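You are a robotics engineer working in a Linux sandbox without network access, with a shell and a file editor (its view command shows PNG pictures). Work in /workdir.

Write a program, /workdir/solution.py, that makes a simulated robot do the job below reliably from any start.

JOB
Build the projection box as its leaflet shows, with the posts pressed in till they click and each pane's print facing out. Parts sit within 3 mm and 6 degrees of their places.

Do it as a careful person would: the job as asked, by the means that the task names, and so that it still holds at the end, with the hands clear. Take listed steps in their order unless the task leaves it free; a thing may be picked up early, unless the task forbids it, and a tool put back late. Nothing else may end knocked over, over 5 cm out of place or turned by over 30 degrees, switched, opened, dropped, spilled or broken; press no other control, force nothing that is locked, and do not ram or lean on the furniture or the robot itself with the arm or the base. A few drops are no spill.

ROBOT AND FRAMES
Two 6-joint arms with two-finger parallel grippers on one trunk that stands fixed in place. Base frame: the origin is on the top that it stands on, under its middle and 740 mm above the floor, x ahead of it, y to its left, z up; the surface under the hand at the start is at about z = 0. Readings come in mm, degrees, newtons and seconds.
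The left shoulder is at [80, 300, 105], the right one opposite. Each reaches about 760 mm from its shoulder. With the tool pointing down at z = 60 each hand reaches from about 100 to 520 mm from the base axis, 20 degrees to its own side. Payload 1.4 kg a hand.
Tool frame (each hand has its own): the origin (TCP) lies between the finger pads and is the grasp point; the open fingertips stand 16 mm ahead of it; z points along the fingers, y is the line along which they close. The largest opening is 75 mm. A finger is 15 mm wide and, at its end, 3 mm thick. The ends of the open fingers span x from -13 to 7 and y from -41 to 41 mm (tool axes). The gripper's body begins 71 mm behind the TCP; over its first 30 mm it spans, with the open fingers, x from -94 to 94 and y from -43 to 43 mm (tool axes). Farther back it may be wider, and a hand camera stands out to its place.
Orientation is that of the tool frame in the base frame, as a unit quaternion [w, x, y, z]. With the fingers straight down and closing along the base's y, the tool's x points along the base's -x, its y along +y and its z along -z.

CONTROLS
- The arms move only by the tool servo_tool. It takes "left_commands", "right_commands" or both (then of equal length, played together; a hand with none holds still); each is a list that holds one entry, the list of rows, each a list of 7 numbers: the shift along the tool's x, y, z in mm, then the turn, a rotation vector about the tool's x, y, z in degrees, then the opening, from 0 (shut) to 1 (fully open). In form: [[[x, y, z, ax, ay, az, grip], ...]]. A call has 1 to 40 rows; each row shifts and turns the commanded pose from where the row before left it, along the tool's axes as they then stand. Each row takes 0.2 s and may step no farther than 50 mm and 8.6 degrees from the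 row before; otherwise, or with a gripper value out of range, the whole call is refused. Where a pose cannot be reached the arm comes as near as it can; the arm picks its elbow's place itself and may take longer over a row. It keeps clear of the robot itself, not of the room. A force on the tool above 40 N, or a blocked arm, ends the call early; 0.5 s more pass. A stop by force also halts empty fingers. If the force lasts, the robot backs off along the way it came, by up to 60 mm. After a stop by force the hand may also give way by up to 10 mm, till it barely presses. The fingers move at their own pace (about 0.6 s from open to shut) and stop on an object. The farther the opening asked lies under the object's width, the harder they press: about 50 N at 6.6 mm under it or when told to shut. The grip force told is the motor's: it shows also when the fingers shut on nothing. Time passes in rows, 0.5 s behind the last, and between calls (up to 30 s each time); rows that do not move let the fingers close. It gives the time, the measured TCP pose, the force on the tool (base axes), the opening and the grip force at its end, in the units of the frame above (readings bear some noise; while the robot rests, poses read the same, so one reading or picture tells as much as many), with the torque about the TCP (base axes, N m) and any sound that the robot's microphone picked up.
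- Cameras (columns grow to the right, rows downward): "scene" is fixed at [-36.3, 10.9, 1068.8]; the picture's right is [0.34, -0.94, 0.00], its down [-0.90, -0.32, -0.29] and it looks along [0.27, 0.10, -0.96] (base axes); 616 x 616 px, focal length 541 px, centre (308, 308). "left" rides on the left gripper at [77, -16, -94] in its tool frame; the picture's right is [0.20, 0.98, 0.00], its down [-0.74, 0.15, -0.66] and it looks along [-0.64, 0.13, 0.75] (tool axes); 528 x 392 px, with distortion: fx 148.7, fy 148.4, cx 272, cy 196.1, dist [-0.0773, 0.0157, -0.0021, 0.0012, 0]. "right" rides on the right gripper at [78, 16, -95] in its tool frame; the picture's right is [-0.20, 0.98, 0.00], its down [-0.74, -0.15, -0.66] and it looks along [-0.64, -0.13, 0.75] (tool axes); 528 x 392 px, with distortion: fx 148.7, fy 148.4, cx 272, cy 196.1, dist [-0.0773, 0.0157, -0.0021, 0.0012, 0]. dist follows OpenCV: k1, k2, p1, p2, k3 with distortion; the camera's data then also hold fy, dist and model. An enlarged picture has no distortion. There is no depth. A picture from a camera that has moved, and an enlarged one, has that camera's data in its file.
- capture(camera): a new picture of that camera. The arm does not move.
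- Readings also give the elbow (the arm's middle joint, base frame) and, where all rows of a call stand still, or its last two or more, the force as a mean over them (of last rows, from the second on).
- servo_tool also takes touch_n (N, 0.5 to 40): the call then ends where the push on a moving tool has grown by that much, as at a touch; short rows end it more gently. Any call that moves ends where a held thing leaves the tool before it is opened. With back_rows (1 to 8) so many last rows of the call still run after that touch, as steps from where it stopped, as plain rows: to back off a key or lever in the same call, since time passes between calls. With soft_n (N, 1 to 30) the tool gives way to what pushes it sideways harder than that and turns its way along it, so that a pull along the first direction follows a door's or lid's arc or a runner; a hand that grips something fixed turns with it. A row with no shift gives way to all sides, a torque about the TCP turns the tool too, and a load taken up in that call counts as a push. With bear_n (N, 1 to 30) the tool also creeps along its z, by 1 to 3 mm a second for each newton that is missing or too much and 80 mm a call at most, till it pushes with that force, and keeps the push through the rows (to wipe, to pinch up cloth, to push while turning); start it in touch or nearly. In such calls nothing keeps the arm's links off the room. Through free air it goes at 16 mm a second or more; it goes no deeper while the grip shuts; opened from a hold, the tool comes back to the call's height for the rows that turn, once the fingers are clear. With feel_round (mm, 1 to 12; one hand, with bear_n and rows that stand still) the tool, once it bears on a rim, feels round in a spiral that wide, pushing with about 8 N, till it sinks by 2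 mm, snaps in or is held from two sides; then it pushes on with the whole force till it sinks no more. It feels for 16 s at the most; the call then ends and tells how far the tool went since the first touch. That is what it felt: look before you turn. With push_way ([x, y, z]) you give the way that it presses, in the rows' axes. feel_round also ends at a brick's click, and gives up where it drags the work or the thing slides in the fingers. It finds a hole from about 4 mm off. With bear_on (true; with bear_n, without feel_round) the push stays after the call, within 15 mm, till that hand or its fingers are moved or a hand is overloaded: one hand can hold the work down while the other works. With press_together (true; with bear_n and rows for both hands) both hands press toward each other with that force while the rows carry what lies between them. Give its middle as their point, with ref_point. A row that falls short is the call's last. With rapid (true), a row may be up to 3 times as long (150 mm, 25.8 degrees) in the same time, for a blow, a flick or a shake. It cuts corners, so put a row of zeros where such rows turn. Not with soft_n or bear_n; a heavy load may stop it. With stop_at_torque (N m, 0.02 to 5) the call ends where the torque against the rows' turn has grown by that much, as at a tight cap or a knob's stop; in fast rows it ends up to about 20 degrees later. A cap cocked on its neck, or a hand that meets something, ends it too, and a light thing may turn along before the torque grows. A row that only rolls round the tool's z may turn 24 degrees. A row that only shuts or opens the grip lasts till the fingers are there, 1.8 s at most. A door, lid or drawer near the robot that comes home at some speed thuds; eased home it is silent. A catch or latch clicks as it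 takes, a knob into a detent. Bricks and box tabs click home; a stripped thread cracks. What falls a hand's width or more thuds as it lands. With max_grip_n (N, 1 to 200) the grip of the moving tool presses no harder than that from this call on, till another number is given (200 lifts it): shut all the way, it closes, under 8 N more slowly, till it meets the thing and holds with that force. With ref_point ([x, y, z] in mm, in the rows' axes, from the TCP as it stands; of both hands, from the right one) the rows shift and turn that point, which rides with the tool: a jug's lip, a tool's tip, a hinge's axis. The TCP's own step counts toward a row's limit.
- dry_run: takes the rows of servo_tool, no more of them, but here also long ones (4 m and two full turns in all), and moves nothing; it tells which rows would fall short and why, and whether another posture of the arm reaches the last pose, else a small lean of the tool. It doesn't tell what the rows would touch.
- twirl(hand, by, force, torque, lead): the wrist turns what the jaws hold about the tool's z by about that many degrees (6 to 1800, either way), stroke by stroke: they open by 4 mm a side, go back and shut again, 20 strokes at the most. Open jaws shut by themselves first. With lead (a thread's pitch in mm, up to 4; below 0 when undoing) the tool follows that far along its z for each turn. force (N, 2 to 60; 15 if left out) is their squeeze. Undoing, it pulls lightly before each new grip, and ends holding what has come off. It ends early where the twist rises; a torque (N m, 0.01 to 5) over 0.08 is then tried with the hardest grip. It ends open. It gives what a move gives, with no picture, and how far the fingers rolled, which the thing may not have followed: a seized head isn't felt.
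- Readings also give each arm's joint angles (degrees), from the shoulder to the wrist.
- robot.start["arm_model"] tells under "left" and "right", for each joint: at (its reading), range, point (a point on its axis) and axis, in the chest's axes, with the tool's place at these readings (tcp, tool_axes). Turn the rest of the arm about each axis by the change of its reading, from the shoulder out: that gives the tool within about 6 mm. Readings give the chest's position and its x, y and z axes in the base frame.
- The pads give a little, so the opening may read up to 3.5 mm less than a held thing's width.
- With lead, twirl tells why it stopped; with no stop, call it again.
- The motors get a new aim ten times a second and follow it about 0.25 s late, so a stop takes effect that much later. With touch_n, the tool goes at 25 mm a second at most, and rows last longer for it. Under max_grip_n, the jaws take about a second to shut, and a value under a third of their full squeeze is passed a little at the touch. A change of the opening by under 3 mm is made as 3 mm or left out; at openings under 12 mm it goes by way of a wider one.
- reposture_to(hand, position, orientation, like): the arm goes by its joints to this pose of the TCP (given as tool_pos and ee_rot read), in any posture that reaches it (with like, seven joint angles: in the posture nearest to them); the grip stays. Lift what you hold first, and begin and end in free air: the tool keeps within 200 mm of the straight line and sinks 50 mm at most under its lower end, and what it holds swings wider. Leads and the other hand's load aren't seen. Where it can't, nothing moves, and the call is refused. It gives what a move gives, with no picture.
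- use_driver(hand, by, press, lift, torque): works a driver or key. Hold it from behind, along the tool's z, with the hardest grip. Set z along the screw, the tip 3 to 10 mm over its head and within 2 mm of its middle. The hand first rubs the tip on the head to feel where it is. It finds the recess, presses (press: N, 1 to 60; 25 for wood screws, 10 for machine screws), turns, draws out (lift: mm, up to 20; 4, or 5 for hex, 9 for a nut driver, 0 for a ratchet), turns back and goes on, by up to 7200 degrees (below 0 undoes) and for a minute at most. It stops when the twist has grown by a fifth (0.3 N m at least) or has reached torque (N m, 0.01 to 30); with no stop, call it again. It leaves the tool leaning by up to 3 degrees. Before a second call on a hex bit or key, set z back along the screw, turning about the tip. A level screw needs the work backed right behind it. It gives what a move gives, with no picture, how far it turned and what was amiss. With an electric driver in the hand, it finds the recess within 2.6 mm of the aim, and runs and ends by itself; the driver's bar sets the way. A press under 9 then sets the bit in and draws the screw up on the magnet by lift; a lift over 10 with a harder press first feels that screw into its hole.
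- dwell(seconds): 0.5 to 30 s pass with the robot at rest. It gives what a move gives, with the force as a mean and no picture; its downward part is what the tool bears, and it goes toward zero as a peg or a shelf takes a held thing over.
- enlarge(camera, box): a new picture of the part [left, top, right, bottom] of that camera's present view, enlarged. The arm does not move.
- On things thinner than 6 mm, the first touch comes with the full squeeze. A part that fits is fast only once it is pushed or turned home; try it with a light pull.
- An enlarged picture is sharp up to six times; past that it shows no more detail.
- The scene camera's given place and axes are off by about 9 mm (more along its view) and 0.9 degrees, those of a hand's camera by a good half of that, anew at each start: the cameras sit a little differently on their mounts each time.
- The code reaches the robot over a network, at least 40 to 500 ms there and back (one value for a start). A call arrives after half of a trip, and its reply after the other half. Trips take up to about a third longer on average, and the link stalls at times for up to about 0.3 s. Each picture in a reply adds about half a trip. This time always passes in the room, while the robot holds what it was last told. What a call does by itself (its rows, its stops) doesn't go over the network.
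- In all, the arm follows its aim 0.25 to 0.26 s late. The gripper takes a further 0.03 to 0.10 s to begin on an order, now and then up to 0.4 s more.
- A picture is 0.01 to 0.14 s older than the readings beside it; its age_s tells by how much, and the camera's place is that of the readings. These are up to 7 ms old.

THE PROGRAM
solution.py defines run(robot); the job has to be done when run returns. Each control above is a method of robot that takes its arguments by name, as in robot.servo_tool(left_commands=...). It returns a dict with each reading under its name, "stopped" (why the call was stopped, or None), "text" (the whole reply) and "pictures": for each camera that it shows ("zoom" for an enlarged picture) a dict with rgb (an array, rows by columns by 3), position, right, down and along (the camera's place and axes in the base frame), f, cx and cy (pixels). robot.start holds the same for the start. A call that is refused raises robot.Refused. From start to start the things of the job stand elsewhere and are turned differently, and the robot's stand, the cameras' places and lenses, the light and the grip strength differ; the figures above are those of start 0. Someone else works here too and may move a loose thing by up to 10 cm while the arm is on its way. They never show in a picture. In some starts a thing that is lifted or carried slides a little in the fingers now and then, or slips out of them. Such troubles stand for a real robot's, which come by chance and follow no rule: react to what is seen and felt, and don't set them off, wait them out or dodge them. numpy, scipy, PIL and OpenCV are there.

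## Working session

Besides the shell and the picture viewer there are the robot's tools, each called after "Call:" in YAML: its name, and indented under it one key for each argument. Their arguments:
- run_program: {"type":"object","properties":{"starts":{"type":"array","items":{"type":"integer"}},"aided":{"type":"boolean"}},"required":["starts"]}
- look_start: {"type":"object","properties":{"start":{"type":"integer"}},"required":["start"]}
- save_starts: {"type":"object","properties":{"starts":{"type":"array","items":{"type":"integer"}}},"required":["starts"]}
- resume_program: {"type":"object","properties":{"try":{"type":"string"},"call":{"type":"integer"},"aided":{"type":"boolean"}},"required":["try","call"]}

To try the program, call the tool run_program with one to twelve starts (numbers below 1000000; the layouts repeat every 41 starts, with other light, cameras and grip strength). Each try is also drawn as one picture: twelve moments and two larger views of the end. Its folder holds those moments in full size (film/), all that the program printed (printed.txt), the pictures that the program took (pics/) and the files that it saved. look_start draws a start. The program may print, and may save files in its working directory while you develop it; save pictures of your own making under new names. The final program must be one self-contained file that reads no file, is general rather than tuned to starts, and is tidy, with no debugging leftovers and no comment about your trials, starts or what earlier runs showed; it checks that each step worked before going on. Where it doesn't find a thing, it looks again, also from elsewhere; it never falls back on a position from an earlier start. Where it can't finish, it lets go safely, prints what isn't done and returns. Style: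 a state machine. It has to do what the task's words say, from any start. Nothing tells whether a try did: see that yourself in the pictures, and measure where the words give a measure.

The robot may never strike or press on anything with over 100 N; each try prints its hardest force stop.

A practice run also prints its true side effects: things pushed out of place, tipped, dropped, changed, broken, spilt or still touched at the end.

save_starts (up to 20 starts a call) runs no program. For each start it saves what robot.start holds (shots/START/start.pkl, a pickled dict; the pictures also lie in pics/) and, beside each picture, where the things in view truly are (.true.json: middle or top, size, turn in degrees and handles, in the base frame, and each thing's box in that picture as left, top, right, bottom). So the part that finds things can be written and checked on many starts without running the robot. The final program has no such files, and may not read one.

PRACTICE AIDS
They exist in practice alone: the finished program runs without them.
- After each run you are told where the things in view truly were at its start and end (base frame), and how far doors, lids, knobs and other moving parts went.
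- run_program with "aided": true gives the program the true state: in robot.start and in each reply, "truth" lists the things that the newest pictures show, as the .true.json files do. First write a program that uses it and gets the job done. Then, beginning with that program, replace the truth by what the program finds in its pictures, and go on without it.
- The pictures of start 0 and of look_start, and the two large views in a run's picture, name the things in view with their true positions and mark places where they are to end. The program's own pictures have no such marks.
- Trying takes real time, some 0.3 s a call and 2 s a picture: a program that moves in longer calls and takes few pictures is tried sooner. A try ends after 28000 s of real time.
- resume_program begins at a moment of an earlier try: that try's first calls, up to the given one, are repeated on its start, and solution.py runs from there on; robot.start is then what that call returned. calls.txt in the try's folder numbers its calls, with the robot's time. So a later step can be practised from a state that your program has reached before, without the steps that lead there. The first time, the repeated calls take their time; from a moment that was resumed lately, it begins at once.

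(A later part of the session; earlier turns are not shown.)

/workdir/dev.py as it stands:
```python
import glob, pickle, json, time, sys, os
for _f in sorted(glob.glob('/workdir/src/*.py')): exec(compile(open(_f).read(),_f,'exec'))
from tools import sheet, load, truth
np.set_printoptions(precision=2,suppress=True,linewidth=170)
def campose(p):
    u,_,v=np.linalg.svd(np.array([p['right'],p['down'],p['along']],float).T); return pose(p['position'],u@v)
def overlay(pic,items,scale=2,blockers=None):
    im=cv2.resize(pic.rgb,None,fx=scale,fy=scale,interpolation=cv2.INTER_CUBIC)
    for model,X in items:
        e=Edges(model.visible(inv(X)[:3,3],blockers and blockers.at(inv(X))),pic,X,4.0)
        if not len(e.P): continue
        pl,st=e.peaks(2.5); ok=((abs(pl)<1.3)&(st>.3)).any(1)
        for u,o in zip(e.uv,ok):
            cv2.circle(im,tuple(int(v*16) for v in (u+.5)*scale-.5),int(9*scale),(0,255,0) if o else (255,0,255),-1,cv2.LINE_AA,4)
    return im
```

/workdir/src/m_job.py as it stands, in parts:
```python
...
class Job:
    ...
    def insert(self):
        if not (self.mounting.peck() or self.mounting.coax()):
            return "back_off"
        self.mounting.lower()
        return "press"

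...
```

```bash
cd /workdir; cat src/i_hands.py src/j_mount.py
```

```text
# ----------------------------------------------------------------------------- taking and passing parts

def calibrate(cell, arm, count=6):
    """Looks at the base from the postures about which the arm's model is least sure."""
    calibration, done = cell.calibration, 0
    for _ in range(2 * count):
        middle = apply(calibration.base(), BASE_TOP * EZ)
        q, C = cell.postures(arm, middle, 280, 12000)
        eye = C[:, :3, 3] - middle
        q = q[(eye[:, 2] > 0.55 * norm(eye)) & (norm(eye) > 190) & (norm(eye) < 400)][:200]
        gaps = cell.space(arm).clearance(q)
        q = q[gaps > max(min(45 if done else 70, gaps.max(initial=0) - 8), 28)][:16]
        if not len(q):
            continue
        gains = [np.linalg.slogdet(calibration.doubt(arm.side, v))[1] * (done > 0) - norm((v - arm.q) * Router.WEIGHTS) / 500 for v in q]
        try:
            cell.travel(arm, q[np.argmax(gains)])
            X = inv(arm.camera) @ calibration.base()
            found = cell.base_in(arm, [arm.shoot(apply(X, cell.base.shape.corners), 10 if done else 28)], 1.0 if done else 4.0)
        except Trouble:
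            continue
        if found.share > 0.65:
            calibration.learn(arm.side, arm.q, arm.push, found)
            done += 1
        if done == count:
            break
    return done


def stand_off(arm, shape, T, k):
    return arm.readings(T @ shape.grasps[k] @ backed(shape.ways[k] + STAND_OFF))


def locate(cell, arm, thing, k):
    """Measures a loose part from a posture like the one that will take it; a doubtful fit is set against all other ways to rest."""
    shape = thing.shape
    face = thing.T[:3, :3] @ shape.face
    points = apply(thing.T, shape.corners + 0.2 * (shape.middle - shape.corners))

    def dislike(rays):
        return 6 * np.maximum(0.45 * norm(face) - abs(rays @ face), 0) + 6 * np.maximum(abs(rays[:, 2] + 0.77) - 0.08, 0)

    cell.travel(arm, cell.viewpoint(arm, points, 230, dislike, [thing], near=stand_off(arm, shape, thing.T, k)))
    try:
        score = cell.sight(arm, thing, thing.T, cell.doubt(arm, thing)).score
    except Lost:
        score = 0.0
    found = spot(cell, arm, arm.shoot(), thing) if score < 0.85 else None
    if found and found.score > score + 0.06:
        thing.T, thing.cov = arm.camera @ found.X, found.error()
    elif not score:
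        raise Lost(thing)


def approach(cell, arm, thing, k):
    """Brings the open fingers up to a part and measures it from there; tells how far off it was."""
    shape, T, passed = thing.shape, cell.place_of(thing), cell.other(arm).load is thing
    cell.travel(arm, stand_off(arm, shape, T, k), min(shape.widths[k] + APPROACH, OPENING), passed)
    cell.sight(arm, thing, T, cell.doubt(arm, thing) if passed else thing.cov + carry(spread(3.0, 1.0), pose(shape.middle)))
    return twist(inv(T @ shape.grasps[k]) @ thing.T @ shape.grasps[k])


def grip(arm, thing, k):
    """Slides the fingers round a part that has just been measured, and shuts them."""
    shape = thing.shape
    goal = thing.T @ shape.grasps[k]
    arm.glide(goal @ backed(shape.ways[k]), 6, relax=False)
    arm.glide(goal @ backed(shape.ways[k] - 14), 5, relax=False)
    arm.settle(goal @ backed(shape.ways[k] - 14), 2.5)
    arm.glide(goal, 5, relax=False)
    arm.settle(goal)
    G = inv(thing.T) @ arm.tool
    arm.fingers(0.0)
    if not max(shape.widths[k] - 4.5, SHUT) < arm.width < shape.widths[k] + 3:
        arm.fingers(min(shape.widths[k] + APPROACH, OPENING))
        arm.glide(arm.tool @ backed(shape.ways[k]))
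        raise Trouble("the fingers did not get the " + thing.name)
    # The pads square the part; only what lies in their plane stays as it was before they shut.
    slip = twist(inv(shape.grasps[k]) @ G) * (1, 0, 1, 0, 1, 0)
    arm.load, arm.grasp, arm.hold = thing, k, inv(shape.grasps[k] @ step(slip))


def let_go(arm, shift):
    """Opens the fingers and takes them off the part by a shift."""
    thing, k = arm.load, arm.grasp
    thing.T, arm.load = arm.tool @ arm.hold, None
    arm.fingers(min(thing.shape.widths[k] + RELEASE, OPENING))
    arm.glide(moved(arm.tool, shift), 5)


def hand_over(cell, giver, k, T):
    """The other hand takes the part, which is held out to it at T, by grasp k."""
    thing, taker = giver.load, cell.other(giver)
    cell.travel(giver, giver.readings(T @ inv(giver.hold)))
    thing.cov = cell.in_hand(giver) + spread(2, 1)
    approach(cell, taker, thing, k)
    grip(taker, thing, k)
    let_go(giver, -50 * giver.tool[:3, 2])
    cell.in_hand(taker)


def withdraw(cell, arm):
    """Takes a hand that is close to something straight out: an empty one back along its fingers, a loaded one upward."""
    space = cell.space(arm)
    if space.clearance(arm.q) > 8:
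        return
    ways = np.arange(10, 141, 10.0)[:, None]
    back = -arm.tool[:3, 2]
    directions = [EZ, unit(2 * EZ + back), back] if arm.load else [back, unit(EZ + back), EZ]
    options = []
    for n, direction in enumerate(directions):
        q = arm.readings(moved(arm.tool, ways * direction))
        gaps = np.where(np.minimum.accumulate(room(q)) > 1, space.clearance(q), -999)
        worth = np.minimum(gaps, 15) + 2 * np.minimum.accumulate(gaps) - 0.02 * ways[:, 0] - 4 * n
        options.append((worth.max(), ways[worth.argmax()] * direction))
    worth, shift = max(options, key=lambda option: option[0])
    if worth > -500:
        arm.glide(moved(arm.tool, shift), 5)


def put_down(cell, arm):
    """Lays the held part on a free spot of the worktop, as low as it can lie."""
    thing, rests = arm.load, np.concatenate(arm.load.shape.rests)
    T = moved(rests[RANDOM.integers(len(rests), size=3000)], RANDOM.uniform((220, -350, 0), (450, 350, 0), (3000, 3)))
    q = arm.readings(np.stack([T, raised(T, LIFT)], 1) @ inv(arm.hold))
    T, q = T[room(q).min(1) > 5], q[room(q).min(1) > 5]
    space = cell.space(arm, OPENING, alone=True)
    space.floor = -15.0
    costs = tightness(space.clearance(q).min(1), 6, 8) + apply(T, thing.shape.middle[None])[:, 0, 2] / 15 + abs(T[:, 1, 3]) / 300
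    if not np.isfinite(costs).any():
        raise Trouble("no place to put the " + thing.name + " down")
    cell.travel(arm, q[costs.argmin(), 1])
    arm.glide(raised(T[costs.argmin()], -4) @ inv(arm.hold), 3)
    let_go(arm, -thing.shape.ways[arm.grasp] * arm.tool[:3, 2])
    thing.cov, thing.lift = carry(spread(6, 6), pose(thing.shape.middle)), LIFT


# ----------------------------------------------------------------------------- putting a part into its seat

HOVER, PECK = 6.0, 5.0
NUDGE_DOUBT = np.array([0.2, 0.25, 0.3, 0.14, 0.11, 0.13])


class Mounting:
    """One arm brings its part into a seat, guided by its own camera and by the other arm's."""

    def __init__(self, cell, arm, seat, turn):
        self.cell, self.arm, self.seat, self.turn, self.thing = cell, arm, seat, turn, arm.load
        self.helper, self.views, self.blind, self.misses, self.aside = None, [], False, 0, np.zeros(3)
        # How the part sits in the hand, with the errors of the arm's model at this place taken into it.
        self.hold = arm.hold

    def place(self, q=None):
        """The part's pose in the base's frame, now or in other postures."""
        calibration, arm = self.cell.calibration, self.arm
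        return inv(calibration.base()) @ calibration.tool(arm.side, arm.q if q is None else q, arm.push) @ self.hold

    def goal(self, height):
        """The tool's pose with the part at this height over its seat."""
        return self.cell.calibration.base() @ raised(self.seat.T, height) @ self.turn @ inv(self.hold)

    def gaps(self, Z):
        """How far the points that go in first are from their final places."""
        return apply(Z @ inv(self.turn), self.seat.entries) - apply(self.seat.T, self.seat.entries)

    @property
    def heights(self):
        return self.gaps(self.place())[:, 2]

    def arrive(self):
        """Brings the part over its seat; tells whether it still sits in the fingers as it did."""
        cell, arm, before = self.cell, self.arm, self.arm.hold
        q = arm.readings(np.array([self.goal(self.seat.depth + RISE + more) for more in (24, 12, 0)]))
        cell.travel(arm, np.r_[q[(room(q) > 3) & (cell.space(arm, alone=True).clearance(q) > 8)], q[-1:]][0])
        pictures = cell.pictures_of(arm, self.thing, self.place(), self.seat, False)
        cell.in_hand(arm, pictures)
        self.hold = arm.hold
        try:
            self.hold = inv(arm.tool) @ self.find_base(arm, pictures) @ arm.tool @ arm.hold
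        except Lost:
            self.blind = True
        return abs(twist(arm.hold @ inv(before))).max() < 5

    def find_base(self, arm, pictures):
        """Teaches the arm's model where the base shows; gives the error that is left of that model."""
        calibration, base = self.cell.calibration, self.cell.base_in(arm, pictures, 2.0)
        shift = twist(inv(calibration.base()) @ arm.camera @ base.X)
        if norm(shift[:2]) > 12 or abs(shift[5]) > 3:
            calibration.new_place(arm.camera @ base.X)
        calibration.learn(arm.side, arm.q, arm.push, base)
        return calibration.base() @ inv(arm.camera @ base.X)

    def call_helper(self):
        """The other arm looks on from the side, each time from another place."""
        cell, seat, helper = self.cell, self.seat, self.cell.other(self.arm)
        B = cell.calibration.base()
        entries = apply(B @ raised(seat.T, seat.depth), seat.entries)
        points = np.r_[entries + 3 * EZ, entries + 3 * EZ, apply(B @ raised(seat.T, seat.depth + HOVER), self.thing.shape.corners[::2])]
        own = unit((entries.mean(0) - self.arm.camera[:3, 3]) * (1, 1, 0))
        face = (B @ seat.T)[:3, :3] @ self.thing.shape.face

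        def dislike(rays):
            slope = np.arcsin(-rays[:, 2]) / DEG
            return 1.5 * (unit(rays * (1, 1, 0)) @ own) ** 2 + np.maximum(abs(slope - 33) - 10, 0) / 12 \
                + 6 * np.maximum(0.45 * norm(face) - abs(rays @ face), 0) + staleness(rays, self.views)

        postures = [self.arm.readings(self.goal(h)) for h in (0, seat.depth / 2)]
        postures += [pressing(self.arm.side, postures[0], self.tip(), force) for force in seat.forces[1::2]]
        swept = np.concatenate([cell.spheres(self.arm, q) for q in postures])
        cell.travel(helper, cell.viewpoint(helper, points, 200, dislike, [self.thing], np.nan_to_num(swept)), other_stays=True)
        self.helper = helper
        self.views.append(unit(points.mean(0) - helper.camera[:3, 3]))
        if self.blind:
            self.find_base(helper, cell.pictures_of(helper, self.thing, self.place(), seat, False))
            self.gauge(2.0)

    def measure(self, Z, cov):
        """The part's pose in the base's frame as the cameras see it; it is expected at Z."""
        results = []
        for eye in (self.arm, self.helper)[self.blind:]:
            try:
                results.append(self.cell.over_base(eye, self.thing, Z, cov, self.seat))
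            except Lost:
                if eye is self.helper and not results:
                    raise
        return fuse(*results[0], *results[1])[0] if len(results) == 2 else results[0][0]

    def gauge(self, looseness=1.0):
        cov = carry(IN_HAND * looseness ** 2 + spread(1.2, 0.3), inv(self.hold))
        self.hold = inv(self.arm.tool) @ self.cell.calibration.base() @ self.measure(self.place(), cov)

    def hover(self):
        self.arm.glide(self.goal(self.seat.depth + HOVER + 4), 3)
        self.arm.anchor()

    def landing(self, q):
        """Where the entry points would come down if the shoulder alone turned, how the part would be turned, and its height now."""
        Z = self.place(np.stack([q, q + np.eye(6)[1]], -2))
        gaps = self.gaps(Z)
        fall = gaps[..., 1, :, :] - gaps[..., 0, :, :]
        height = gaps[..., 0, :, 2].mean(-1) - self.seat.depth
        way = (height + 0.6) / -fall[..., 2].mean(-1)
        down = gaps[..., 0, :, :] + way[..., None, None] * fall - self.aside
        turns = rotvec((Z @ inv(self.seat.T @ self.turn)).reshape(-1, 4, 4)[:, :3, :3]).reshape(Z.shape[:-2] + (3,))
        return down[..., :2], turns[..., 0, :] + way[..., None] * (turns[..., 1, :] - turns[..., 0, :]), height

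    def errors(self, q):
        down, turn, height = self.landing(q)
        return np.column_stack([down.reshape(len(q), -1) / len(self.seat.entries) ** 0.5,
                                (0.25 if norm(turn[0]) < 1.8 else 0.6) * turn, 0.15 * (height - HOVER)])

    def lined_up(self, tolerance):
        down, turn, height = self.landing(self.arm.q)
        return norm(down).max() < tolerance and norm(turn) < 2 + tolerance and 2 < height < HOVER + 4

    def align(self, tolerance):
        """Nudges the joints that serve best until the part would come down within the tolerance."""
        arm = self.arm
        for n in range(14):
            if self.lined_up(tolerance + 0.04 * max(n - 5, 0)):
                return True
            errors = self.errors(arm.q + np.r_[np.zeros((1, 6)), 0.1 * np.eye(6)])
            E, options = (errors[1:] - errors[0]).T / 0.1, []
            for used in itertools.product((0, 1), repeat=6):
                A = E * used
                change = -np.linalg.solve(A.T @ A + 0.08 * np.eye(6), A.T @ errors[0])
                doubt = NUDGE_DOUBT * used + 0.15 * abs(change)
                options.append((norm(errors[0] + E @ change) ** 2 + 0.5 * ((E * doubt) ** 2).sum() + 0.08 * change @ change, change))
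            change = min(options[1:], key=lambda option: option[0])[1]
            arm.nudge(np.where(abs(change) > 0.01, change / max(abs(change).max() / 1.5, 1), 0))
        return False

    def tip(self):
        return apply(self.hold @ inv(self.turn), self.seat.entries.mean(0))

    def entered(self):
        return self.heights.mean() < self.seat.depth - 2.8

    def swoop(self, height):
        """Takes the part to a height by the shoulder alone."""
        self.arm.lean((self.heights.mean() - height) / sinking(self.arm.side, self.arm.q, self.tip())[1])

    def peck(self):
        """Comes down on the seat; tells whether the part has found its way in."""
        self.swoop(self.seat.depth - PECK)
        return self.entered()

    def coax(self):
        self.arm.press(self.tip(), 3.0)
        return self.entered()

    def back_off(self):
        """Lifts the part off after a miss. Once misses repeat, the aim wanders round the measured place."""
        self.arm.relax()
        if self.entered():
            self.hover()
        else:
            self.swoop(self.seat.depth + HOVER)
            self.arm.anchor()
        self.misses += 1
        self.aside = (self.misses > 1) * about(2, 137 * self.misses) @ EX

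    def lower(self):
        self.arm.clicked = False
        self.arm.glide(self.goal(0.0), 4, relax=False)

    def press(self):
        """Pushes the part home; tells whether it got there."""
        for force in self.seat.forces:
            try:
                self.arm.press(self.tip(), force)
            except Trouble:
                break
            if self.arm.clicked or (not self.seat.clicks and self.heights.mean() < 1.0):
                break
        self.arm.relax()
        return self.arm.clicked if self.seat.clicks else self.heights.mean() < 4.5

    def inspect(self):
        """Measures the part that has been let go; tells whether it sits in its seat."""
        goal = self.seat.T @ self.turn
        self.thing.cov = carry(spread(1.5, 1.5, 3, 2, 2, 2), pose(self.seat.entries.mean(0)))
        Z = self.measure(goal, self.thing.cov)
        self.thing.T, self.thing.lift = self.cell.calibration.base() @ Z, self.seat.depth + RISE
        error = twist(inv(goal @ pose(self.thing.shape.middle)) @ Z @ pose(self.thing.shape.middle))
        # Pins and grooves leave no play: a part that is not in them stands high, leans, or is far off.
        return error[2] < 2.4 and norm(error[:3]) < 4 and norm(error[3:6 - self.thing.shape.round]) < 4.5
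```

```bash
cd /workdir; cat src/m_job.py; cat devrun.py
```

```text
# ----------------------------------------------------------------------------- the job

def leaflet_steps():
    """The seats in the leaflet's order; those of one step may be filled in any order."""
    ends = [(-59, 0, 0), (59, 0, 0)]
    return [[Seat("block", flat(0, 0, BASE_TOP, 0), 12, [(20, -12, 0), (20, 12, 0)])],
            [Seat("boss", flat(-16, 0, BASE_TOP + 22, 0), 18, [(0, 0, -18)])],
            [Seat("post", flat(POST_PLACE * x, POST_PLACE * y, BASE_TOP, 0), 12, [(0, 0, -12)], (10, 17, 24, 31), True) for x, y in CORNERS],
            [Seat("blue pane", flat(0, -POST_PLACE, BASE_TOP, 0), POST_HEIGHT, ends),
             Seat("green pane", flat(POST_PLACE, 0, BASE_TOP, 90), POST_HEIGHT, ends)],
            [Seat("top", flat(0, 0, BASE_TOP + POST_HEIGHT, 0), 12, [(POST_PLACE * x, POST_PLACE * y, 0) for x, y in CORNERS])]]


class Job:
    """The state machine. Each state is a method that returns the next state's name."""

    SETBACKS, VISITS = 10, 150

    def __init__(self, robot):
        self.cell, self.steps = Cell(robot), leaflet_steps()
        self.plan = self.mounting = self.trouble = self.attempt = None
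        self.calibrated, self.setbacks, self.visits = False, 0, 0

    def step(self, state):
        """Runs a state. Trouble leads to recovery, and too much of it with one part to giving up."""
        self.visits += 1
        try:
            following = getattr(self, state)()
        except Exception as trouble:
            print("Setback in the state '%s': %s" % (state, trouble))
            self.trouble, following = trouble, "recover"
            self.setbacks += 1
        if state in ("give_up", "finish"):
            return {"give_up": "finish", "finish": None}[state]
        return following if self.setbacks <= self.SETBACKS and self.visits <= self.VISITS else "give_up"

    @property
    def holder(self):
        return next((arm for arm in self.cell.arms if arm.load), None)

    def open_seats(self):
        return [[seat for seat in step if seat.thing is None] for step in self.steps]

    def parts_for(self, seat):
        return [thing for thing in self.cell.things if thing.name == seat.name and thing.seat is None]

    def hardness(self, seat):
        planner = Planner(self.cell, self.parts_for(seat)[0])
        return min(planner.seat_costs(arm, seat, planner.shape.grasps)[0].min() for arm in self.cell.arms)

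    def make_plan(self, things, seat):
        for daring in (0.0, 1.0):
            plan = None
            for thing in things:
                plan = Planner(self.cell, thing, daring).plan(seat, plan.cost if plan else np.inf) or plan
            if plan:
                return plan
        raise Trouble("no way to bring the " + seat.name + " to its place")

    # ------------------------------------------------------------------------- getting to know the place

    def start(self):
        look_for(self.cell, self.cell.scene, self.cell.missing(), CERTAIN)
        for arm in self.cell.arms:
            arm.glide(moved(arm.tool, (0, 0, 80), (0, -30, 0)), 20)
            arm.swing(PARK[arm.side])
        look_for(self.cell, self.cell.scene, self.cell.missing())
        return "search"

    def search(self):
        cell = self.cell
        wanted = [thing for thing in cell.missing() if self.calibrated or thing is cell.base]
        search_for(cell, wanted)
        for thing in wanted:
            if thing.T is None and thing is not cell.leaflet:
                raise Trouble("the " + thing.name + " cannot be found")
        return "calibrate" if not self.calibrated else "carry" if self.holder else "choose"

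    def calibrate(self):
        cell = self.cell
        for arm in cell.arms:
            sightings = calibrate(cell, arm)
            cell.park(arm)
            if sightings < 4:
                raise Lost(cell.base)
        if not tie_scene(cell):
            cell.lose(cell.base)
            cell.calibration.forget()
            raise Lost(cell.base)
        self.calibrated = True
        return "search"

    # ------------------------------------------------------------------------- bringing a part

    def choose(self):
        """Of the seats that are next, the one that is hardest to get at is filled first."""
        seats = next(filter(None, self.open_seats()), None)
        if seats is None:
            return "finish"
        seat = max(seats, key=self.hardness)
        self.plan = self.make_plan(self.parts_for(seat), seat)
        return "locate"

    def locate(self):
        cell, thing, (arm, k) = self.cell, self.plan.thing, self.plan.holds[0]
        cell.park(cell.other(arm))
        self.attempt = thing, arm, k
        locate(cell, arm, thing, k)
        self.plan = self.make_plan([thing], self.plan.seat)
        return "pick"

    def pick(self):
        cell, thing, (arm, k) = self.cell, self.plan.thing, self.plan.holds[0]
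        cell.park(cell.other(arm))
        self.attempt = thing, arm, k
        if abs(approach(cell, arm, thing, k)).max() > 14:
            self.plan = self.make_plan([thing], self.plan.seat)
            return "pick"
        grip(arm, thing, k)
        arm.glide(raised(arm.tool, thing.lift), 5)
        cell.in_hand(arm)
        return "carry"

    def carry(self):
        try:
            self.plan = self.make_plan([self.plan.thing], self.plan.seat)
        except Trouble:
            put_down(self.cell, self.holder)
            raise
        return "pass_on" if self.plan.meetings else "present"

    def pass_on(self):
        self.attempt = self.plan.thing, *self.plan.holds[1]
        hand_over(self.cell, self.holder, self.plan.holds[1][1], self.plan.meetings[0])
        return "carry"

    # ------------------------------------------------------------------------- mounting it

    def present(self):
        self.attempt = self.plan.thing, *self.plan.holds[0]
        self.mounting = Mounting(self.cell, self.holder, self.plan.seat, self.plan.turn)
        if not self.mounting.arrive():
            return "carry"
        self.mounting.call_helper()
        self.mounting.hover()
        return "align"

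    def align(self):
        mounting = self.mounting
        for n in range(6):
            mounting.gauge(2.0 if mounting.misses and not n else 1.0)
            confirmed = mounting.lined_up(1.5) and (n > 0 or mounting.misses > 0)
            if not mounting.align(0.5 if confirmed else 0.8):
                mounting.hover()
            elif confirmed:
                return "insert"
        raise Trouble("the " + mounting.thing.name + " cannot be lined up")

    def insert(self):
        if not (self.mounting.peck() or self.mounting.coax()):
            return "back_off"
        self.mounting.lower()
        return "press"

    def press(self):
        return "release" if self.mounting.press() else "back_off"

    def back_off(self):
        self.mounting.back_off()
        if self.mounting.misses > 4:
            raise Trouble("the " + self.mounting.thing.name + " does not go in")
        if self.mounting.misses == 2:
            self.mounting.call_helper()
        return "align"

    def release(self):
        mounting = self.mounting
        let_go(mounting.arm, mounting.thing.shape.rises[mounting.arm.grasp] * EZ)
        if not (mounting.seat.clicks or mounting.inspect() or mounting.inspect()):
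            raise Trouble("the " + mounting.thing.name + " does not sit in its place")
        mounting.thing.seat, mounting.seat.thing = mounting.seat.T @ mounting.turn, mounting.thing
        self.attempt, self.setbacks, self.visits = None, 0, 0
        return "choose"

    # ------------------------------------------------------------------------- trouble and the end

    def check_hands(self):
        """Finds out what the hands still hold, and takes them out of tight places."""
        cell = self.cell
        reply = cell.robot.dwell(seconds=1.5)
        for arm in cell.arms:
            arm.read(reply)
            if arm.load and arm.width < SHUT:
                cell.lose(arm.load)
            elif not arm.load and SHUT < arm.width and arm.opening < arm.width:
                arm.fingers(min(arm.width + RELEASE, OPENING))
        for arm in sorted(cell.arms, key=lambda a: a.load is not None):
            withdraw(cell, arm)

    def recover(self):
        cell, trouble = self.cell, self.trouble
        if self.attempt:
            self.attempt[0].shun(*self.attempt[1:])
            self.attempt = None
        self.check_hands()
        if self.holder:
            cell.in_hand(self.holder)
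        if isinstance(trouble, Lost) and not any(arm.load is trouble.thing for arm in cell.arms):
            cell.lose(trouble.thing)
        return "search"

    def give_up(self):
        self.check_hands()
        if self.holder:
            put_down(self.cell, self.holder)

    def finish(self):
        undone = [seat.name for step in self.open_seats() for seat in step]
        print("Not mounted: " + ", ".join(undone) + "." if undone else "The projection box is built.")
        for arm in self.cell.arms:
            self.cell.park(arm)


def run(robot):
    job, state = Job(robot), "start"
    while state:
        state = job.step(state)
import dev, inspect, traceback, io, re
from dev import *
sys.path.insert(0,'/workdir/tmp')
CFG=json.load(open('/workdir/tmp/cfg.json'))
HERE=os.path.basename(os.getcwd())
NAMES={'base':'projection base','block':'orange step block','boss':'orange round boss','post':'grooved post','blue pane':'blue pane','green pane':'green pane','top':'yellow pane','leaflet':'projection box leaflet'}
LOGF=open('log.txt','w')
class Proxy:
    def __init__(s,robot,n): s.robot,s.n,s.start,s.Refused,s.last,s.truth=robot,n,robot.start,robot.Refused,robot.start,robot.start.get('truth',[])
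    def __getattr__(s,name):
        f=getattr(s.robot,name)
        def call(**k):
            s.n+=1; r=f(**k); s.last=r if 't' in r else s.last
            if r.get('pictures') and r.get('truth'): s.truth=r['truth']; watch(s.truth)
            extra=[l for l in r['text'].split('\n') if not re.match(r'(t:|left_|right_|chest|truth|\w+ joints allow)',l)]
            if name=='servo_tool' and extra: log('   text',extra)
            return r
        return call
R=None; SEEN=[]; JOB=[None]
def watch(th):
    held=[NAMES[a.load.name] for a in JOB[0].cell.arms if a.load] if JOB[0] else []
    for u in th:
        if u['name'] in held or u['name']=='grooved post' or 'yaw' not in u or 'tilt' not in u: continue
        c=[v for v in SEEN if v['name']==u['name'] and (u['name']!='parts board' or norm(np.subtract(u['centre'],v['centre']))<200)]
        if not c: SEEN.append(dict(u)); continue
        d=np.subtract(u['centre'],c[0]['centre']); y=wrap(u['yaw']-c[0]['yaw'])
        if norm(d)>2.5 or (abs(y)>1.5 and 'boss' not in u['name']): log('SHIFT',u['name'],d.round(),round(y),'tilt',u['tilt']); c[0].update(u)
def true_error(t,T):
    cell=JOB[0].cell; b=[v for v in SEEN if v['name']==NAMES['base']]
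    if not b or not cell.calibration.places: return ''
    return versus(t,flat(*b[0]['centre'][:2],0,b[0]['yaw'])@inv(cell.calibration.base())@T,R.truth)
def log(*a):
    print('%3d %6.1f'%(R.n,R.last.get('t',0)),*a,file=LOGF,flush=True)
_fit=dev.fit; NF=[0]
def fit_logged(model,pictures,priors,cov,blockers=None,*a,**k):
    k.update(zip(('keep','tries'),a)); t0=time.time(); f=_fit(model,pictures,priors,cov,blockers,**k); fr=inspect.stack()[1]; loc=fr.frame.f_locals
    if CFG.get('quiet') and fr.function in CFG['quiet']: return f
    NF[0]+=1; who=getattr(loc.get('arm') or loc.get('eye'),'name','?')[0]; what=getattr(loc.get('thing'),'name','') if fr.function!='base_in' else ''
    log('  fit%03d'%NF[0],fr.function,who,what,'share %.2f n %d'%(f.share,f.count),'moved',twist(inv(priors[0])@f.X).round(1),'d %d'%norm(f.X[:3,3]),'%.1fs'%(time.time()-t0))
    os.makedirs('fits',exist_ok=True)
    cv2.imwrite('fits/%03d.jpg'%NF[0],np.hstack([cv2.resize(overlay(p,[(model,f.X)],1.5,blockers),(792,588)) for p in pictures])[:,:,::-1])
    pickle.dump((model,[(p.f,p.centre,p.rgb) for p in pictures],priors,cov,blockers,k,f.X),open('fits/%03d.pkl'%NF[0],'wb')) if CFG.get('dump') else None
    return f
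dev.fit=fit_logged
def wrap_after(cls,name,say):
    old=getattr(cls,name)
    def new(self,*a,**k):
        r=old(self,*a,**k); log('  '+name,*say(self,r,*a)); return r
    setattr(cls,name,new)
def mstate(m): return ('gaps',m.gaps(m.place()).mean(0).round(1),'rot',rotvec(m.place()[:3,:3]@(m.seat.T@m.turn)[:3,:3].T).round(1),'F',m.arm.force.round(0),'w',m.arm.width)
for n in ('arrive','gauge','hover','align','peck','coax','back_off','lower','press','inspect'):
    if hasattr(Mounting,n): wrap_after(Mounting,n,lambda m,r,*a:(r if r is not None else '',)+mstate(m))
wrap_after(Mounting,'align',lambda m,r,*a:('   landing',m.landing(m.arm.q)[0].round(1).tolist()))
def zs(Z,seat): return (Z[:3,3]-seat.T[:3,3]).round(1), rotvec(Z[:3,:3]@seat.T[:3,:3].T).round(1)
wrap_after(Cell,'over_base',lambda c,r,arm,thing,Z,cov,seat,*a:(arm.name,)+((*zs(r[0],seat),'sig',np.sqrt(np.diag(r[1])).round(1)) if r else ('None',)))
wrap_after(Arm,'fingers',lambda a,r,o:(a.name,o,a.width,a.force.round(0)))
wrap_after(Arm,'press',lambda a,r,p,f:(a.name,f,apply(a.tool,p).round(1),a.force.round(0),a.clicked))
wrap_after(Planner,'plan',lambda P,p,*a:(P.thing.name,p and ([(x.name[0],int(k),int(np.arccos(-P.shape.grasps[k][2,2].clip(-1,1))/DEG)) for x,k in p.holds],round(float(p.cost),1))))
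def alltruth(s):
    th=truth(s)
    for f in glob.glob(f'/workdir/shots/{s}/pics/*.true.json')+glob.glob(f'/workdir/shots/{s+41}/pics/*.true.json'): th+=[t for t in json.load(open(f))['things'] if not any(t['name']==u['name'] and norm(np.subtract(t['centre'],u['centre']))<10 for u in th)]
    return th
def from_truth(cell,th):
    th=list(th)
    for t in cell.things:
        c=[u for u in th if u['name']==NAMES[t.name]]
        if not c: continue
        u=c[0]; th.remove(u); T=flat(*u['centre'],u['yaw'])
        if t.name=='boss' and u['tilt']>45: T=T@pose(R=about(1,u['tilt']))
        t.T=T@pose(-t.shape.middle); t.cov=carry(spread(4,4,3,*[1+u['tilt']*.7]*2,2),pose(t.shape.middle))
        if t.name=='leaflet': t.T=flat(u['centre'][0]-90,u['centre'][1],0,u['yaw']+90)
        t.first_seen=t.T
    cell.base.T[2,3]=0; cell.calibration.new_place(cell.base.T)
def versus(t,T,th):
    c=[u for u in th if u['name']==NAMES[t.name]]
    if not c: return '??'
    m=apply(T,t.shape.middle); u=min(c,key=lambda u:norm(m-u['centre'])); per={'post':90,'boss':1}.get(t.name,360)
    dy=wrap(yaw_of(T)-u['yaw']-(90 if t.name=='leaflet' else 0),per); dt=tilt_of(T)-u['tilt']; d=m-u['centre']
    return '(%d %d %d, %d %d)'%(*d,dy,dt)+('BAD' if norm(d[:2])>45 or abs(dy)>12 or abs(dt)>20 else '')
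wrap_after(Cell,'sight',lambda c,r,arm,t,*a:('true error',true_error(t,t.T)))
_spot=dev.spot
def spot_logged(cell,eye,picture,thing):
    f=_spot(cell,eye,picture,thing)
    log(' spot',eye.name,thing.name,f and '%.2f %s'%(f.score,versus(thing,eye.camera@f.X,R.truth))); return f
dev.spot=spot_logged; TH=[[]]
_nudge=Arm.nudge
def nudge_logged(a,c):
    q=a.q; _nudge(a,c); log('    nudge',c.round(2),(a.q-q).round(2))
Arm.nudge=nudge_logged
def dev_print(*a): log('PRINT',*a); print(R.n,*a)
dev.print=dev_print
class Pk(pickle.Pickler):
    def persistent_id(s,o): return 'robot' if isinstance(o,Proxy) else None
class Upk(pickle.Unpickler):
    def persistent_load(s,i): return R
def run(robot):
    global R
    res=CFG.get('resume'); R=Proxy(robot,int(res.split('/')[-1].split('_')[0]) if res else 0)
    start=int(HERE.split('start')[1]); TH[0]=alltruth(start%41)
    if res:
        job,state=Upk(open('/workdir/runs/'+res,'rb')).load()
        for a in job.cell.arms:
            if 'left_tool_pos' in robot.start: a.read(robot.start)
        exec(CFG.get('patch',''),globals(),dict(job=job,cell=job.cell)); state=CFG.get('state',state)
    else:
        job,state=Job(R),'start'
        if CFG.get('truth'): from_truth(job.cell,alltruth(start%41))
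    if not res and 'patch' in CFG: exec(CFG['patch'],globals(),dict(job=job,cell=job.cell)); state=CFG.get('state',state)
    JOB[0]=job; os.makedirs('ck',exist_ok=True); counts={}; t0=time.time()
    while state:
        counts[state]=counts.get(state,0)+1
        tr,job.trouble=job.trouble,None; Pk(open('ck/%d_%s.pkl'%(R.n,state),'wb')).dump((job,state)); job.trouble=tr
        log('STATE',state,'(real %d s)'%(time.time()-t0))
        if CFG.get('stop',{}).get(state)==counts[state]: break
        before=job.trouble
        try:
            state=job.step(state)
            if job.trouble is not before: log('TROUBLE',' < '.join('%s:%d'%(x.name,x.lineno) for x in traceback.extract_tb(job.trouble.__traceback__)[::-1]),type(job.trouble).__name__); job.trouble=job.trouble.with_traceback(None)
            if job.setbacks>=CFG.get('setbacks',99): break
        except Exception: log(traceback.format_exc()); print(traceback.format_exc()[-300:]); break
```

```bash
cd /workdir; cat dev.py; cat tmp/ck.py; cat tmp/lg.sh; cat tmp/stat.py; cat tmp/fs.py; cat tmp/ed.py; cat tmp/plantest.py
```

```text
import glob, pickle, json, time, sys, os
for _f in sorted(glob.glob('/workdir/src/*.py')): exec(compile(open(_f).read(),_f,'exec'))
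from tools import sheet, load, truth
np.set_printoptions(precision=2,suppress=True,linewidth=170)
def campose(p):
    u,_,v=np.linalg.svd(np.array([p['right'],p['down'],p['along']],float).T); return pose(p['position'],u@v)
def overlay(pic,items,scale=2,blockers=None):
    im=cv2.resize(pic.rgb,None,fx=scale,fy=scale,interpolation=cv2.INTER_CUBIC)
    for model,X in items:
        e=Edges(model.visible(inv(X)[:3,3],blockers and blockers.at(inv(X))),pic,X,4.0)
        if not len(e.P): continue
        pl,st=e.peaks(2.5); ok=((abs(pl)<1.3)&(st>.3)).any(1)
        for u,o in zip(e.uv,ok):
            cv2.circle(im,tuple(int(v*16) for v in (u+.5)*scale-.5),int(9*scale),(0,255,0) if o else (255,0,255),-1,cv2.LINE_AA,4)
    return im
import sys; sys.path[:0]=['/workdir','/workdir/tmp']
from dev import *
class Upk(pickle.Unpickler):
    def persistent_load(s,i): return None
def ck(run,name):
    return Upk(open('/workdir/runs/%03d_start%s/ck/%s.pkl'%(int(run.split('_')[0]),run.split('_')[1],name),'rb')).load()[0]
#!/bin/bash
# lg.sh run_start from to [pattern-to-drop] [width]
r=${1%_*}; s=${1#*_}; d=/workdir/runs/$(printf %03d $r)_start$s
awk -v a=${2:-0} -v b=${3:-9999} '{if ($1 ~ /^[0-9]+$/) n=$1; if (n>=a && n<=b) print}' $d/log.txt | grep -Ev "${4:-base_in|fit... over_base|STATE|None$}" | sed -E 's/^ *([0-9]+) +[0-9.]+/\1/; s/  */ /g; s/\[ /[/g; s/ [0-9.]+s$//' | cut -c1-${5:-130}
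import sys,re,glob,collections
for d in sorted(sum((glob.glob('/workdir/runs/%03d_start*'%int(r)) for r in sys.argv[1:]),[]),key=lambda d:(d.split('_')[0],int(d.split('start')[1]))):
    out=[]; cur=None; srch=0
    for l in open(d+'/log.txt'):
        w=l.split()
        if len(w)<3: continue
        if w[2]=='STATE':
            if w[3]=='choose':
                if cur: out.append(cur)
                else: srch=w[0]
                cur=dict(n='',h=0,m=0,a=0,i=0,t=0,c=w[0])
            if cur:
                cur['h']+=w[3]=='pass_on'; cur['m']+=w[3]=='back_off'; cur['t']+=w[3]=='recover'
        elif cur:
            if w[2]=='plan': cur['n']=w[3][:2]
            cur['a']+=w[2]=='align' and w[3]=='False'; cur['i']+=w[2]=='inspect' and w[3]=='False'
    print(d.split('/')[-1][1:].replace('start',''),'s%s'%srch,' '.join(c['n']+''.join('%s%d'%(k.upper(),c[k]) for k in 'hmait' if c[k]) for c in out+[cur or dict(n='',h=0,m=0,a=0,i=0,t=0)]))
import sys,cv2,glob,numpy as np
sys.path.insert(0,'/workdir')
from tools import sheet
r,s=sys.argv[1].split('_'); d='/workdir/runs/%03d_start%s'%(int(r),s); ims=[]
for k in sys.argv[2:]:
    im=cv2.imread(d+'/fits/%03d.jpg'%int(k.rstrip('ab')))[:,:,::-1]
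    parts=[im[:,i:i+792] for i in range(0,im.shape[1],792)]
    ims+=parts[:1] if k.endswith('a') else parts[-1:] if k.endswith('b') else parts
sheet(ims,2 if len(ims)<=4 else 3,'/workdir/tmp/v.png',(720,535) if len(ims)<=4 else (528,392))
def sub(f,*pairs):
    p='/workdir/src/'+f if '/' not in f else f; s=open(p).read()
    for a,b in zip(pairs[::2],pairs[1::2]):
        assert a in s,(f,a); s=s.replace(a,b)
    open(p,'w').write(s)
def cut(f,start,end,new):
    p='/workdir/src/'+f if '/' not in f else f; s=open(p).read(); a=s.index(start); b=s.index(end,a) if end else len(s)
    open(p,'w').write(s[:a]+new+s[b:])
import sys; sys.path.insert(0,'/workdir')
from dev import *
def note(*a): pass
class Fake:
    def __init__(s,k): s.start=load(k)
def alltruth(s):
    th=truth(s)
    for f in glob.glob(f'/workdir/shots/{s}/pics/*.true.json')+glob.glob(f'/workdir/shots/{s+41}/pics/*.true.json'): th+=[t for t in json.load(open(f))['things'] if not any(t['name']==u['name'] and norm(np.subtract(t['centre'],u['centre']))<10 for u in th)]
    return th
NAMES={'base':'projection base','block':'orange step block','boss':'orange round boss','post':'grooved post','blue pane':'blue pane','green pane':'green pane','top':'yellow pane'}
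NAMES['leaflet']='projection box leaflet'
def from_truth(cell,th):
    th=list(th)
    for t in cell.things:
        c=[u for u in th if u['name']==NAMES[t.name]]
        if not c and t.name=='leaflet': c=[dict(centre=[620,0,0],yaw=-90,tilt=0)]; th+=c
        if not c: t.T=flat(2000,0,0,0); continue
        u=c[0]; th.remove(u); T=flat(*u['centre'],u['yaw'])
        if t.name=='boss' and u['tilt']>45: T=t.shape.levelled(T@pose(R=about(1,u['tilt'])))
        t.T=T@pose(-t.shape.middle); t.cov=carry(spread(4,4,3,*[1+u['tilt']*.7]*2,2),pose(t.shape.middle))
        if t.name=='leaflet': t.T=flat(u['centre'][0]-90,u['centre'][1],0,u['yaw']+90)
        t.first_seen=t.T
    cell.base.T[2,3]=0; cell.calibration.new_place(cell.base.T)
    for a in cell.arms: a.q=PARK[a.side]
def seats():
    return [Seat('block',flat(0,0,18,0),12,[(20,-12,0),(20,12,0)]),Seat('boss',flat(-16,0,40,0),18,[(0,0,-18)])]+[Seat('post',flat(65*x,65*y,18,0),12,[(0,0,-12)],(8,16,24,32),True) for x,y in CORNERS]+[Seat('blue pane',flat(0,-65,18,0),100,[(-59,0,0),(59,0,0)]),Seat('green pane',flat(65,0,18,90),100,[(-59,0,0),(59,0,0)]),Seat('top',flat(0,0,118,0),12,[(65*x,65*y,0) for x,y in CORNERS])]
if __name__=='__main__':
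  for s in map(int,sys.argv[1:]):
    job=Job(Fake(s)); cell=job.cell; from_truth(cell,alltruth(s)); line='%2d'%s
    while any(job.open_seats()):
        t0=time.time(); best=None
        ss=next(filter(None,job.open_seats())); seat=max(ss,key=job.hardness)
        ts=[t for t in cell.things if t.name==seat.name and t.seat is None]; t=ts[0]
        for d in (0,1):
            for u in ts:
                if u.T[0,3]<1500: best=Planner(cell,u,d).plan(seat,best.cost if best else np.inf) or best
            if best: break
        if best is None: line+=' %s:%s'%(seat.name[:2],'NONE' if t.T[0,3]<1500 else '?')
        else: t=best.thing; line+=' %s:%s%.0f'%(seat.name[:2],''.join(a.name[0].upper() for a,k in best.holds),best.cost)+'!'*d+('(%ds)'%(time.time()-t0) if time.time()-t0>8 else '')
        t.seat=seat.T; seat.thing=t
    print(line,flush=True)
```

```bash
cd /workdir; cat > tmp/build.sh <<'E'
#!/bin/bash
# final: self-contained; dev: stub
cd /workdir
if [ "$1" = dev ]; then printf 'import sys\nsys.path.insert(0,"/workdir")\nfrom devrun import run\n' > solution.py; else cat src/*.py > solution.py; python -m py_compile solution.py; fi
wc -l solution.py
E
chmod +x tmp/build.sh; cat solution.py; cp solution.py tmp/stub.py; tmp/build.sh final; cp -r src src_bak_041
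```

```text
import sys; sys.path.insert(0,'/workdir')
from devrun import run
2373 solution.py
```

Call:
run_program:
  starts: [82,84]

```text
start 82: the program ran to its end; ended at 1304 s after 573 calls; force stops 0; side effects: none; picture: runs/042_start82/film.png
truly, at the start (base frame, mm): projection base middle [217.0, 118.0, 15.0], turned -81.0 degrees; orange step block middle [189.0, 394.0, 35.0], turned -72.0 degrees; orange round boss middle [326.0, 329.0, 28.0], turned 105.0 degrees; blue pane middle [306.0, -189.0, 57.0], turned -95.0 degrees; green pane middle [391.0, -197.0, 57.0], turned -95.0 degrees; yellow pane middle [346.0, 542.0, 23.0], turned -139.0 degrees; grooved post middle [225.0, -101.0, 70.0], turned -95.0 degrees; grooved post middle [220.0, -161.0, 70.0], turned -95.0 degrees; grooved post middle [214.0, -221.0, 70.0], turned -95.0 degrees; grooved post middle [209.0, -281.0, 70.0], turned -95.0 degrees; parts board middle [332.0, -201.0, 14.0], turned -95.0 degrees; parts board middle [302.0, 454.0, 13.0], turned -81.0 degrees; projection box leaflet middle [619.0, 104.0, 133.0], turned -91.0 degrees
truly, at the end (base frame, mm): projection base middle [217.0, 118.0, 15.0], turned -81.0 degrees; orange step block middle [216.0, 118.0, 45.0], turned -81.0 degrees; orange round boss middle [214.0, 133.0, 42.0], turned 1.0 degrees; blue pane middle [152.0, 108.0, 67.0], turned -81.0 degrees; green pane middle [227.0, 53.0, 67.0], turned 9.0 degrees; yellow pane middle [216.0, 118.0, 129.0], turned -81.0 degrees; grooved post middle [271.0, 192.0, 68.0], turned 8.0 degrees; grooved post middle [291.0, 63.0, 68.0], turned 8.0 degrees; grooved post middle [142.0, 172.0, 68.0], turned 9.0 degrees; grooved post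 middle [162.0, 43.0, 68.0], turned 9.0 degrees; parts board middle [332.0, -201.0, 14.0], turned -95.0 degrees; parts board middle [302.0, 454.0, 13.0], turned -81.0 degrees
The projection box is built.

start 84: the program ran to its end; ended at 1548 s after 619 calls; force stops 0; side effects: none; picture: runs/042_start84/film.png
truly, at the start (base frame, mm): projection base middle [281.0, 103.0, 15.0], turned 101.0 degrees; orange step block middle [197.0, 561.0, 35.0], turned 108.0 degrees; orange round boss middle [203.0, 419.0, 28.0], turned -135.0 degrees; blue pane middle [298.0, -206.0, 57.0], turned -101.0 degrees; green pane middle [381.0, -223.0, 57.0], turned -101.0 degrees; yellow pane middle [425.0, 476.0, 25.0], turned 126.0 degrees; grooved post middle [227.0, -110.0, 70.0], turned -101.0 degrees; grooved post middle [215.0, -169.0, 70.0], turned -101.0 degrees; grooved post middle [203.0, -228.0, 70.0], turned -101.0 degrees; grooved post middle [191.0, -287.0, 70.0], turned -101.0 degrees; parts board middle [322.0, -221.0, 14.0], turned -101.0 degrees; parts board middle [356.0, 425.0, 13.0], turned -90.0 degrees; projection box leaflet middle [626.0, 110.0, 133.0], turned -90.0 degrees
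truly, at the end (base frame, mm): projection base middle [281.0, 103.0, 15.0], turned 101.0 degrees; orange step block middle [281.0, 103.0, 45.0], turned 102.0 degrees; orange round boss middle [285.0, 87.0, 42.0], turned 93.0 degrees; blue pane middle [345.0, 115.0, 67.0], turned 101.0 degrees; green pane middle [269.0, 167.0, 67.0], turned -169.0 degrees; yellow pane middle [282.0, 103.0, 129.0], turned 101.0 degrees; grooved post middle [205.0, 154.0, 68.0], turned 11.0 degrees; grooved post middle [357.0, 51.0, 68.0], turned -79.0 degrees; grooved post middle [332.0, 179.0, 68.0], turned -78.0 degrees; grooved post middle [230.0, 26.0, 68.0], turned -169.0 degrees; parts board middle [356.0, 425.0, 13.0], turned -90.0 degrees; parts board middle [313.0, -188.0, 14.0], turned -93.0 degrees
The projection box is built.
```

View /workdir/runs/042_start84/film.png

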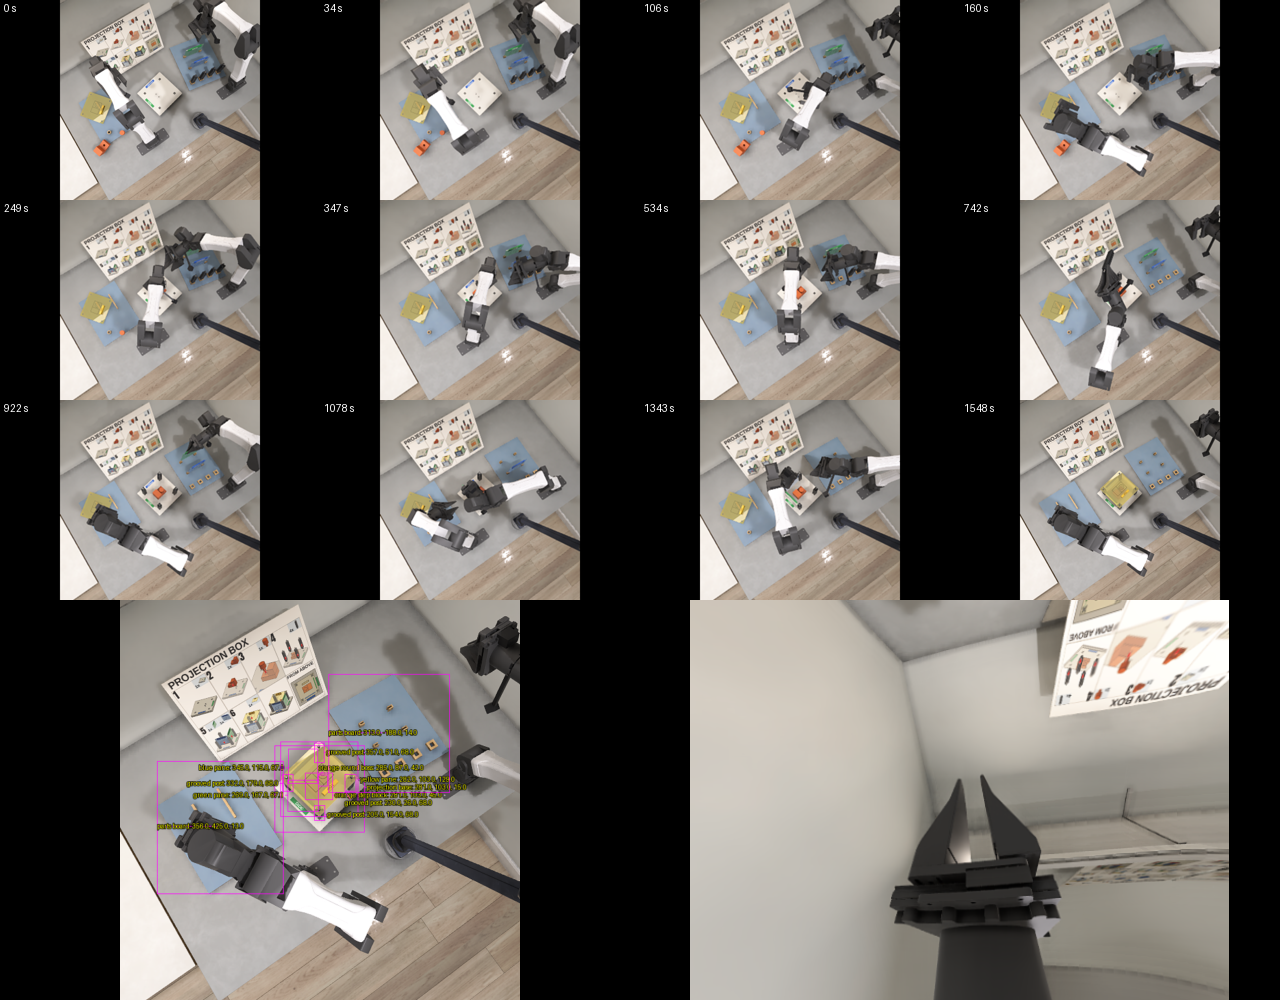

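```bash
cd /workdir; tmp/build.sh dev; python tmp/stat.py 41; ls runs | tail -15; tmp/lg.sh 41_14 0 9999 "None$|nudge|landing|base_in|fit... over_base|fit... spot|stops so" | grep -n -E "TROUBLE|PRINT|STATE choose" 
```

```text
3 solution.py
41_4 s110 bl boT1 boT1 boT1 boT1 bo
41_9 s94 bl boA1 poA1 poT1 poT1 poT1 poT1 po
41_12 s82 bl boT1 boT1 boT1 boT1 bo
41_14 s70 bl boH1 po po po po grH2A16T2 blH1T1 blT1 blT1 blT1 bl
41_17 s110 blA1 bo poH2 poA2T1 poT1 po po grH3T3 blH2 toA2 
41_22 s126 bl boT1 boH2 po po poA1 po blH4M1T1 gr toH2 
41_24 s89 bl bo po po po poH2 bl gr toH2 
41_30 s84 bl bo po po po po bl grH5M20I2T4
41_31 s93 bl bo poH5T4
41_33 s126 bl bo poH5T4
040_start4
040_start7
040_start9
041_start12
041_start14
041_start17
041_start22
041_start24
041_start30
041_start31
041_start33
041_start4
041_start9
042_start82
042_start84
20:70 STATE choose (real 329 s)
58:113 STATE choose (real 463 s)
109:175 STATE choose (real 683 s)
149:220 STATE choose (real 908 s)
186:260 STATE choose (real 1061 s)
224:317 STATE choose (real 1288 s)
260:361 STATE choose (real 1469 s)
327:539 PRINT Setback in the state 'align': the green pane cannot be lined up
328:539 TROUBLE align:159 < step:30 Trouble
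370:670 PRINT Setback in the state 'align': the green pane cannot be lined up
371:670 TROUBLE align:159 < step:30 Trouble
421:795 STATE choose (real 3144 s)
436:811 PRINT Setback in the state 'pass_on': stopped in row 29 (right hand): the held thing left the tool; the commanded pose is now 
437:811 TROUBLE drive:130 < follow:156 < swing:172 < go:142 < travel:150 < hand_over:96 < pass_on:136 < step:30 Trouble
443:818 STATE choose (real 3211 s)
444:818 PRINT Setback in the state 'choose': no way to bring the blue pane to its place
445:818 TROUBLE make_plan:60 < choose:103 < step:30 Trouble
448:819 STATE choose (real 3214 s)
449:819 PRINT Setback in the state 'choose': no way to bring the blue pane to its place
450:819 TROUBLE make_plan:60 < choose:103 < step:30 Trouble
453:820 STATE choose (real 3216 s)
454:820 PRINT Setback in the state 'choose': no way to bring the blue pane to its place
455:820 TROUBLE make_plan:60 < choose:103 < step:30 Trouble
458:821 STATE choose (real 3218 s)
459:821 PRINT Setback in the state 'choose': no way to bring the blue pane to its place
460:821 TROUBLE make_plan:60 < choose:103 < step:30 Trouble
```

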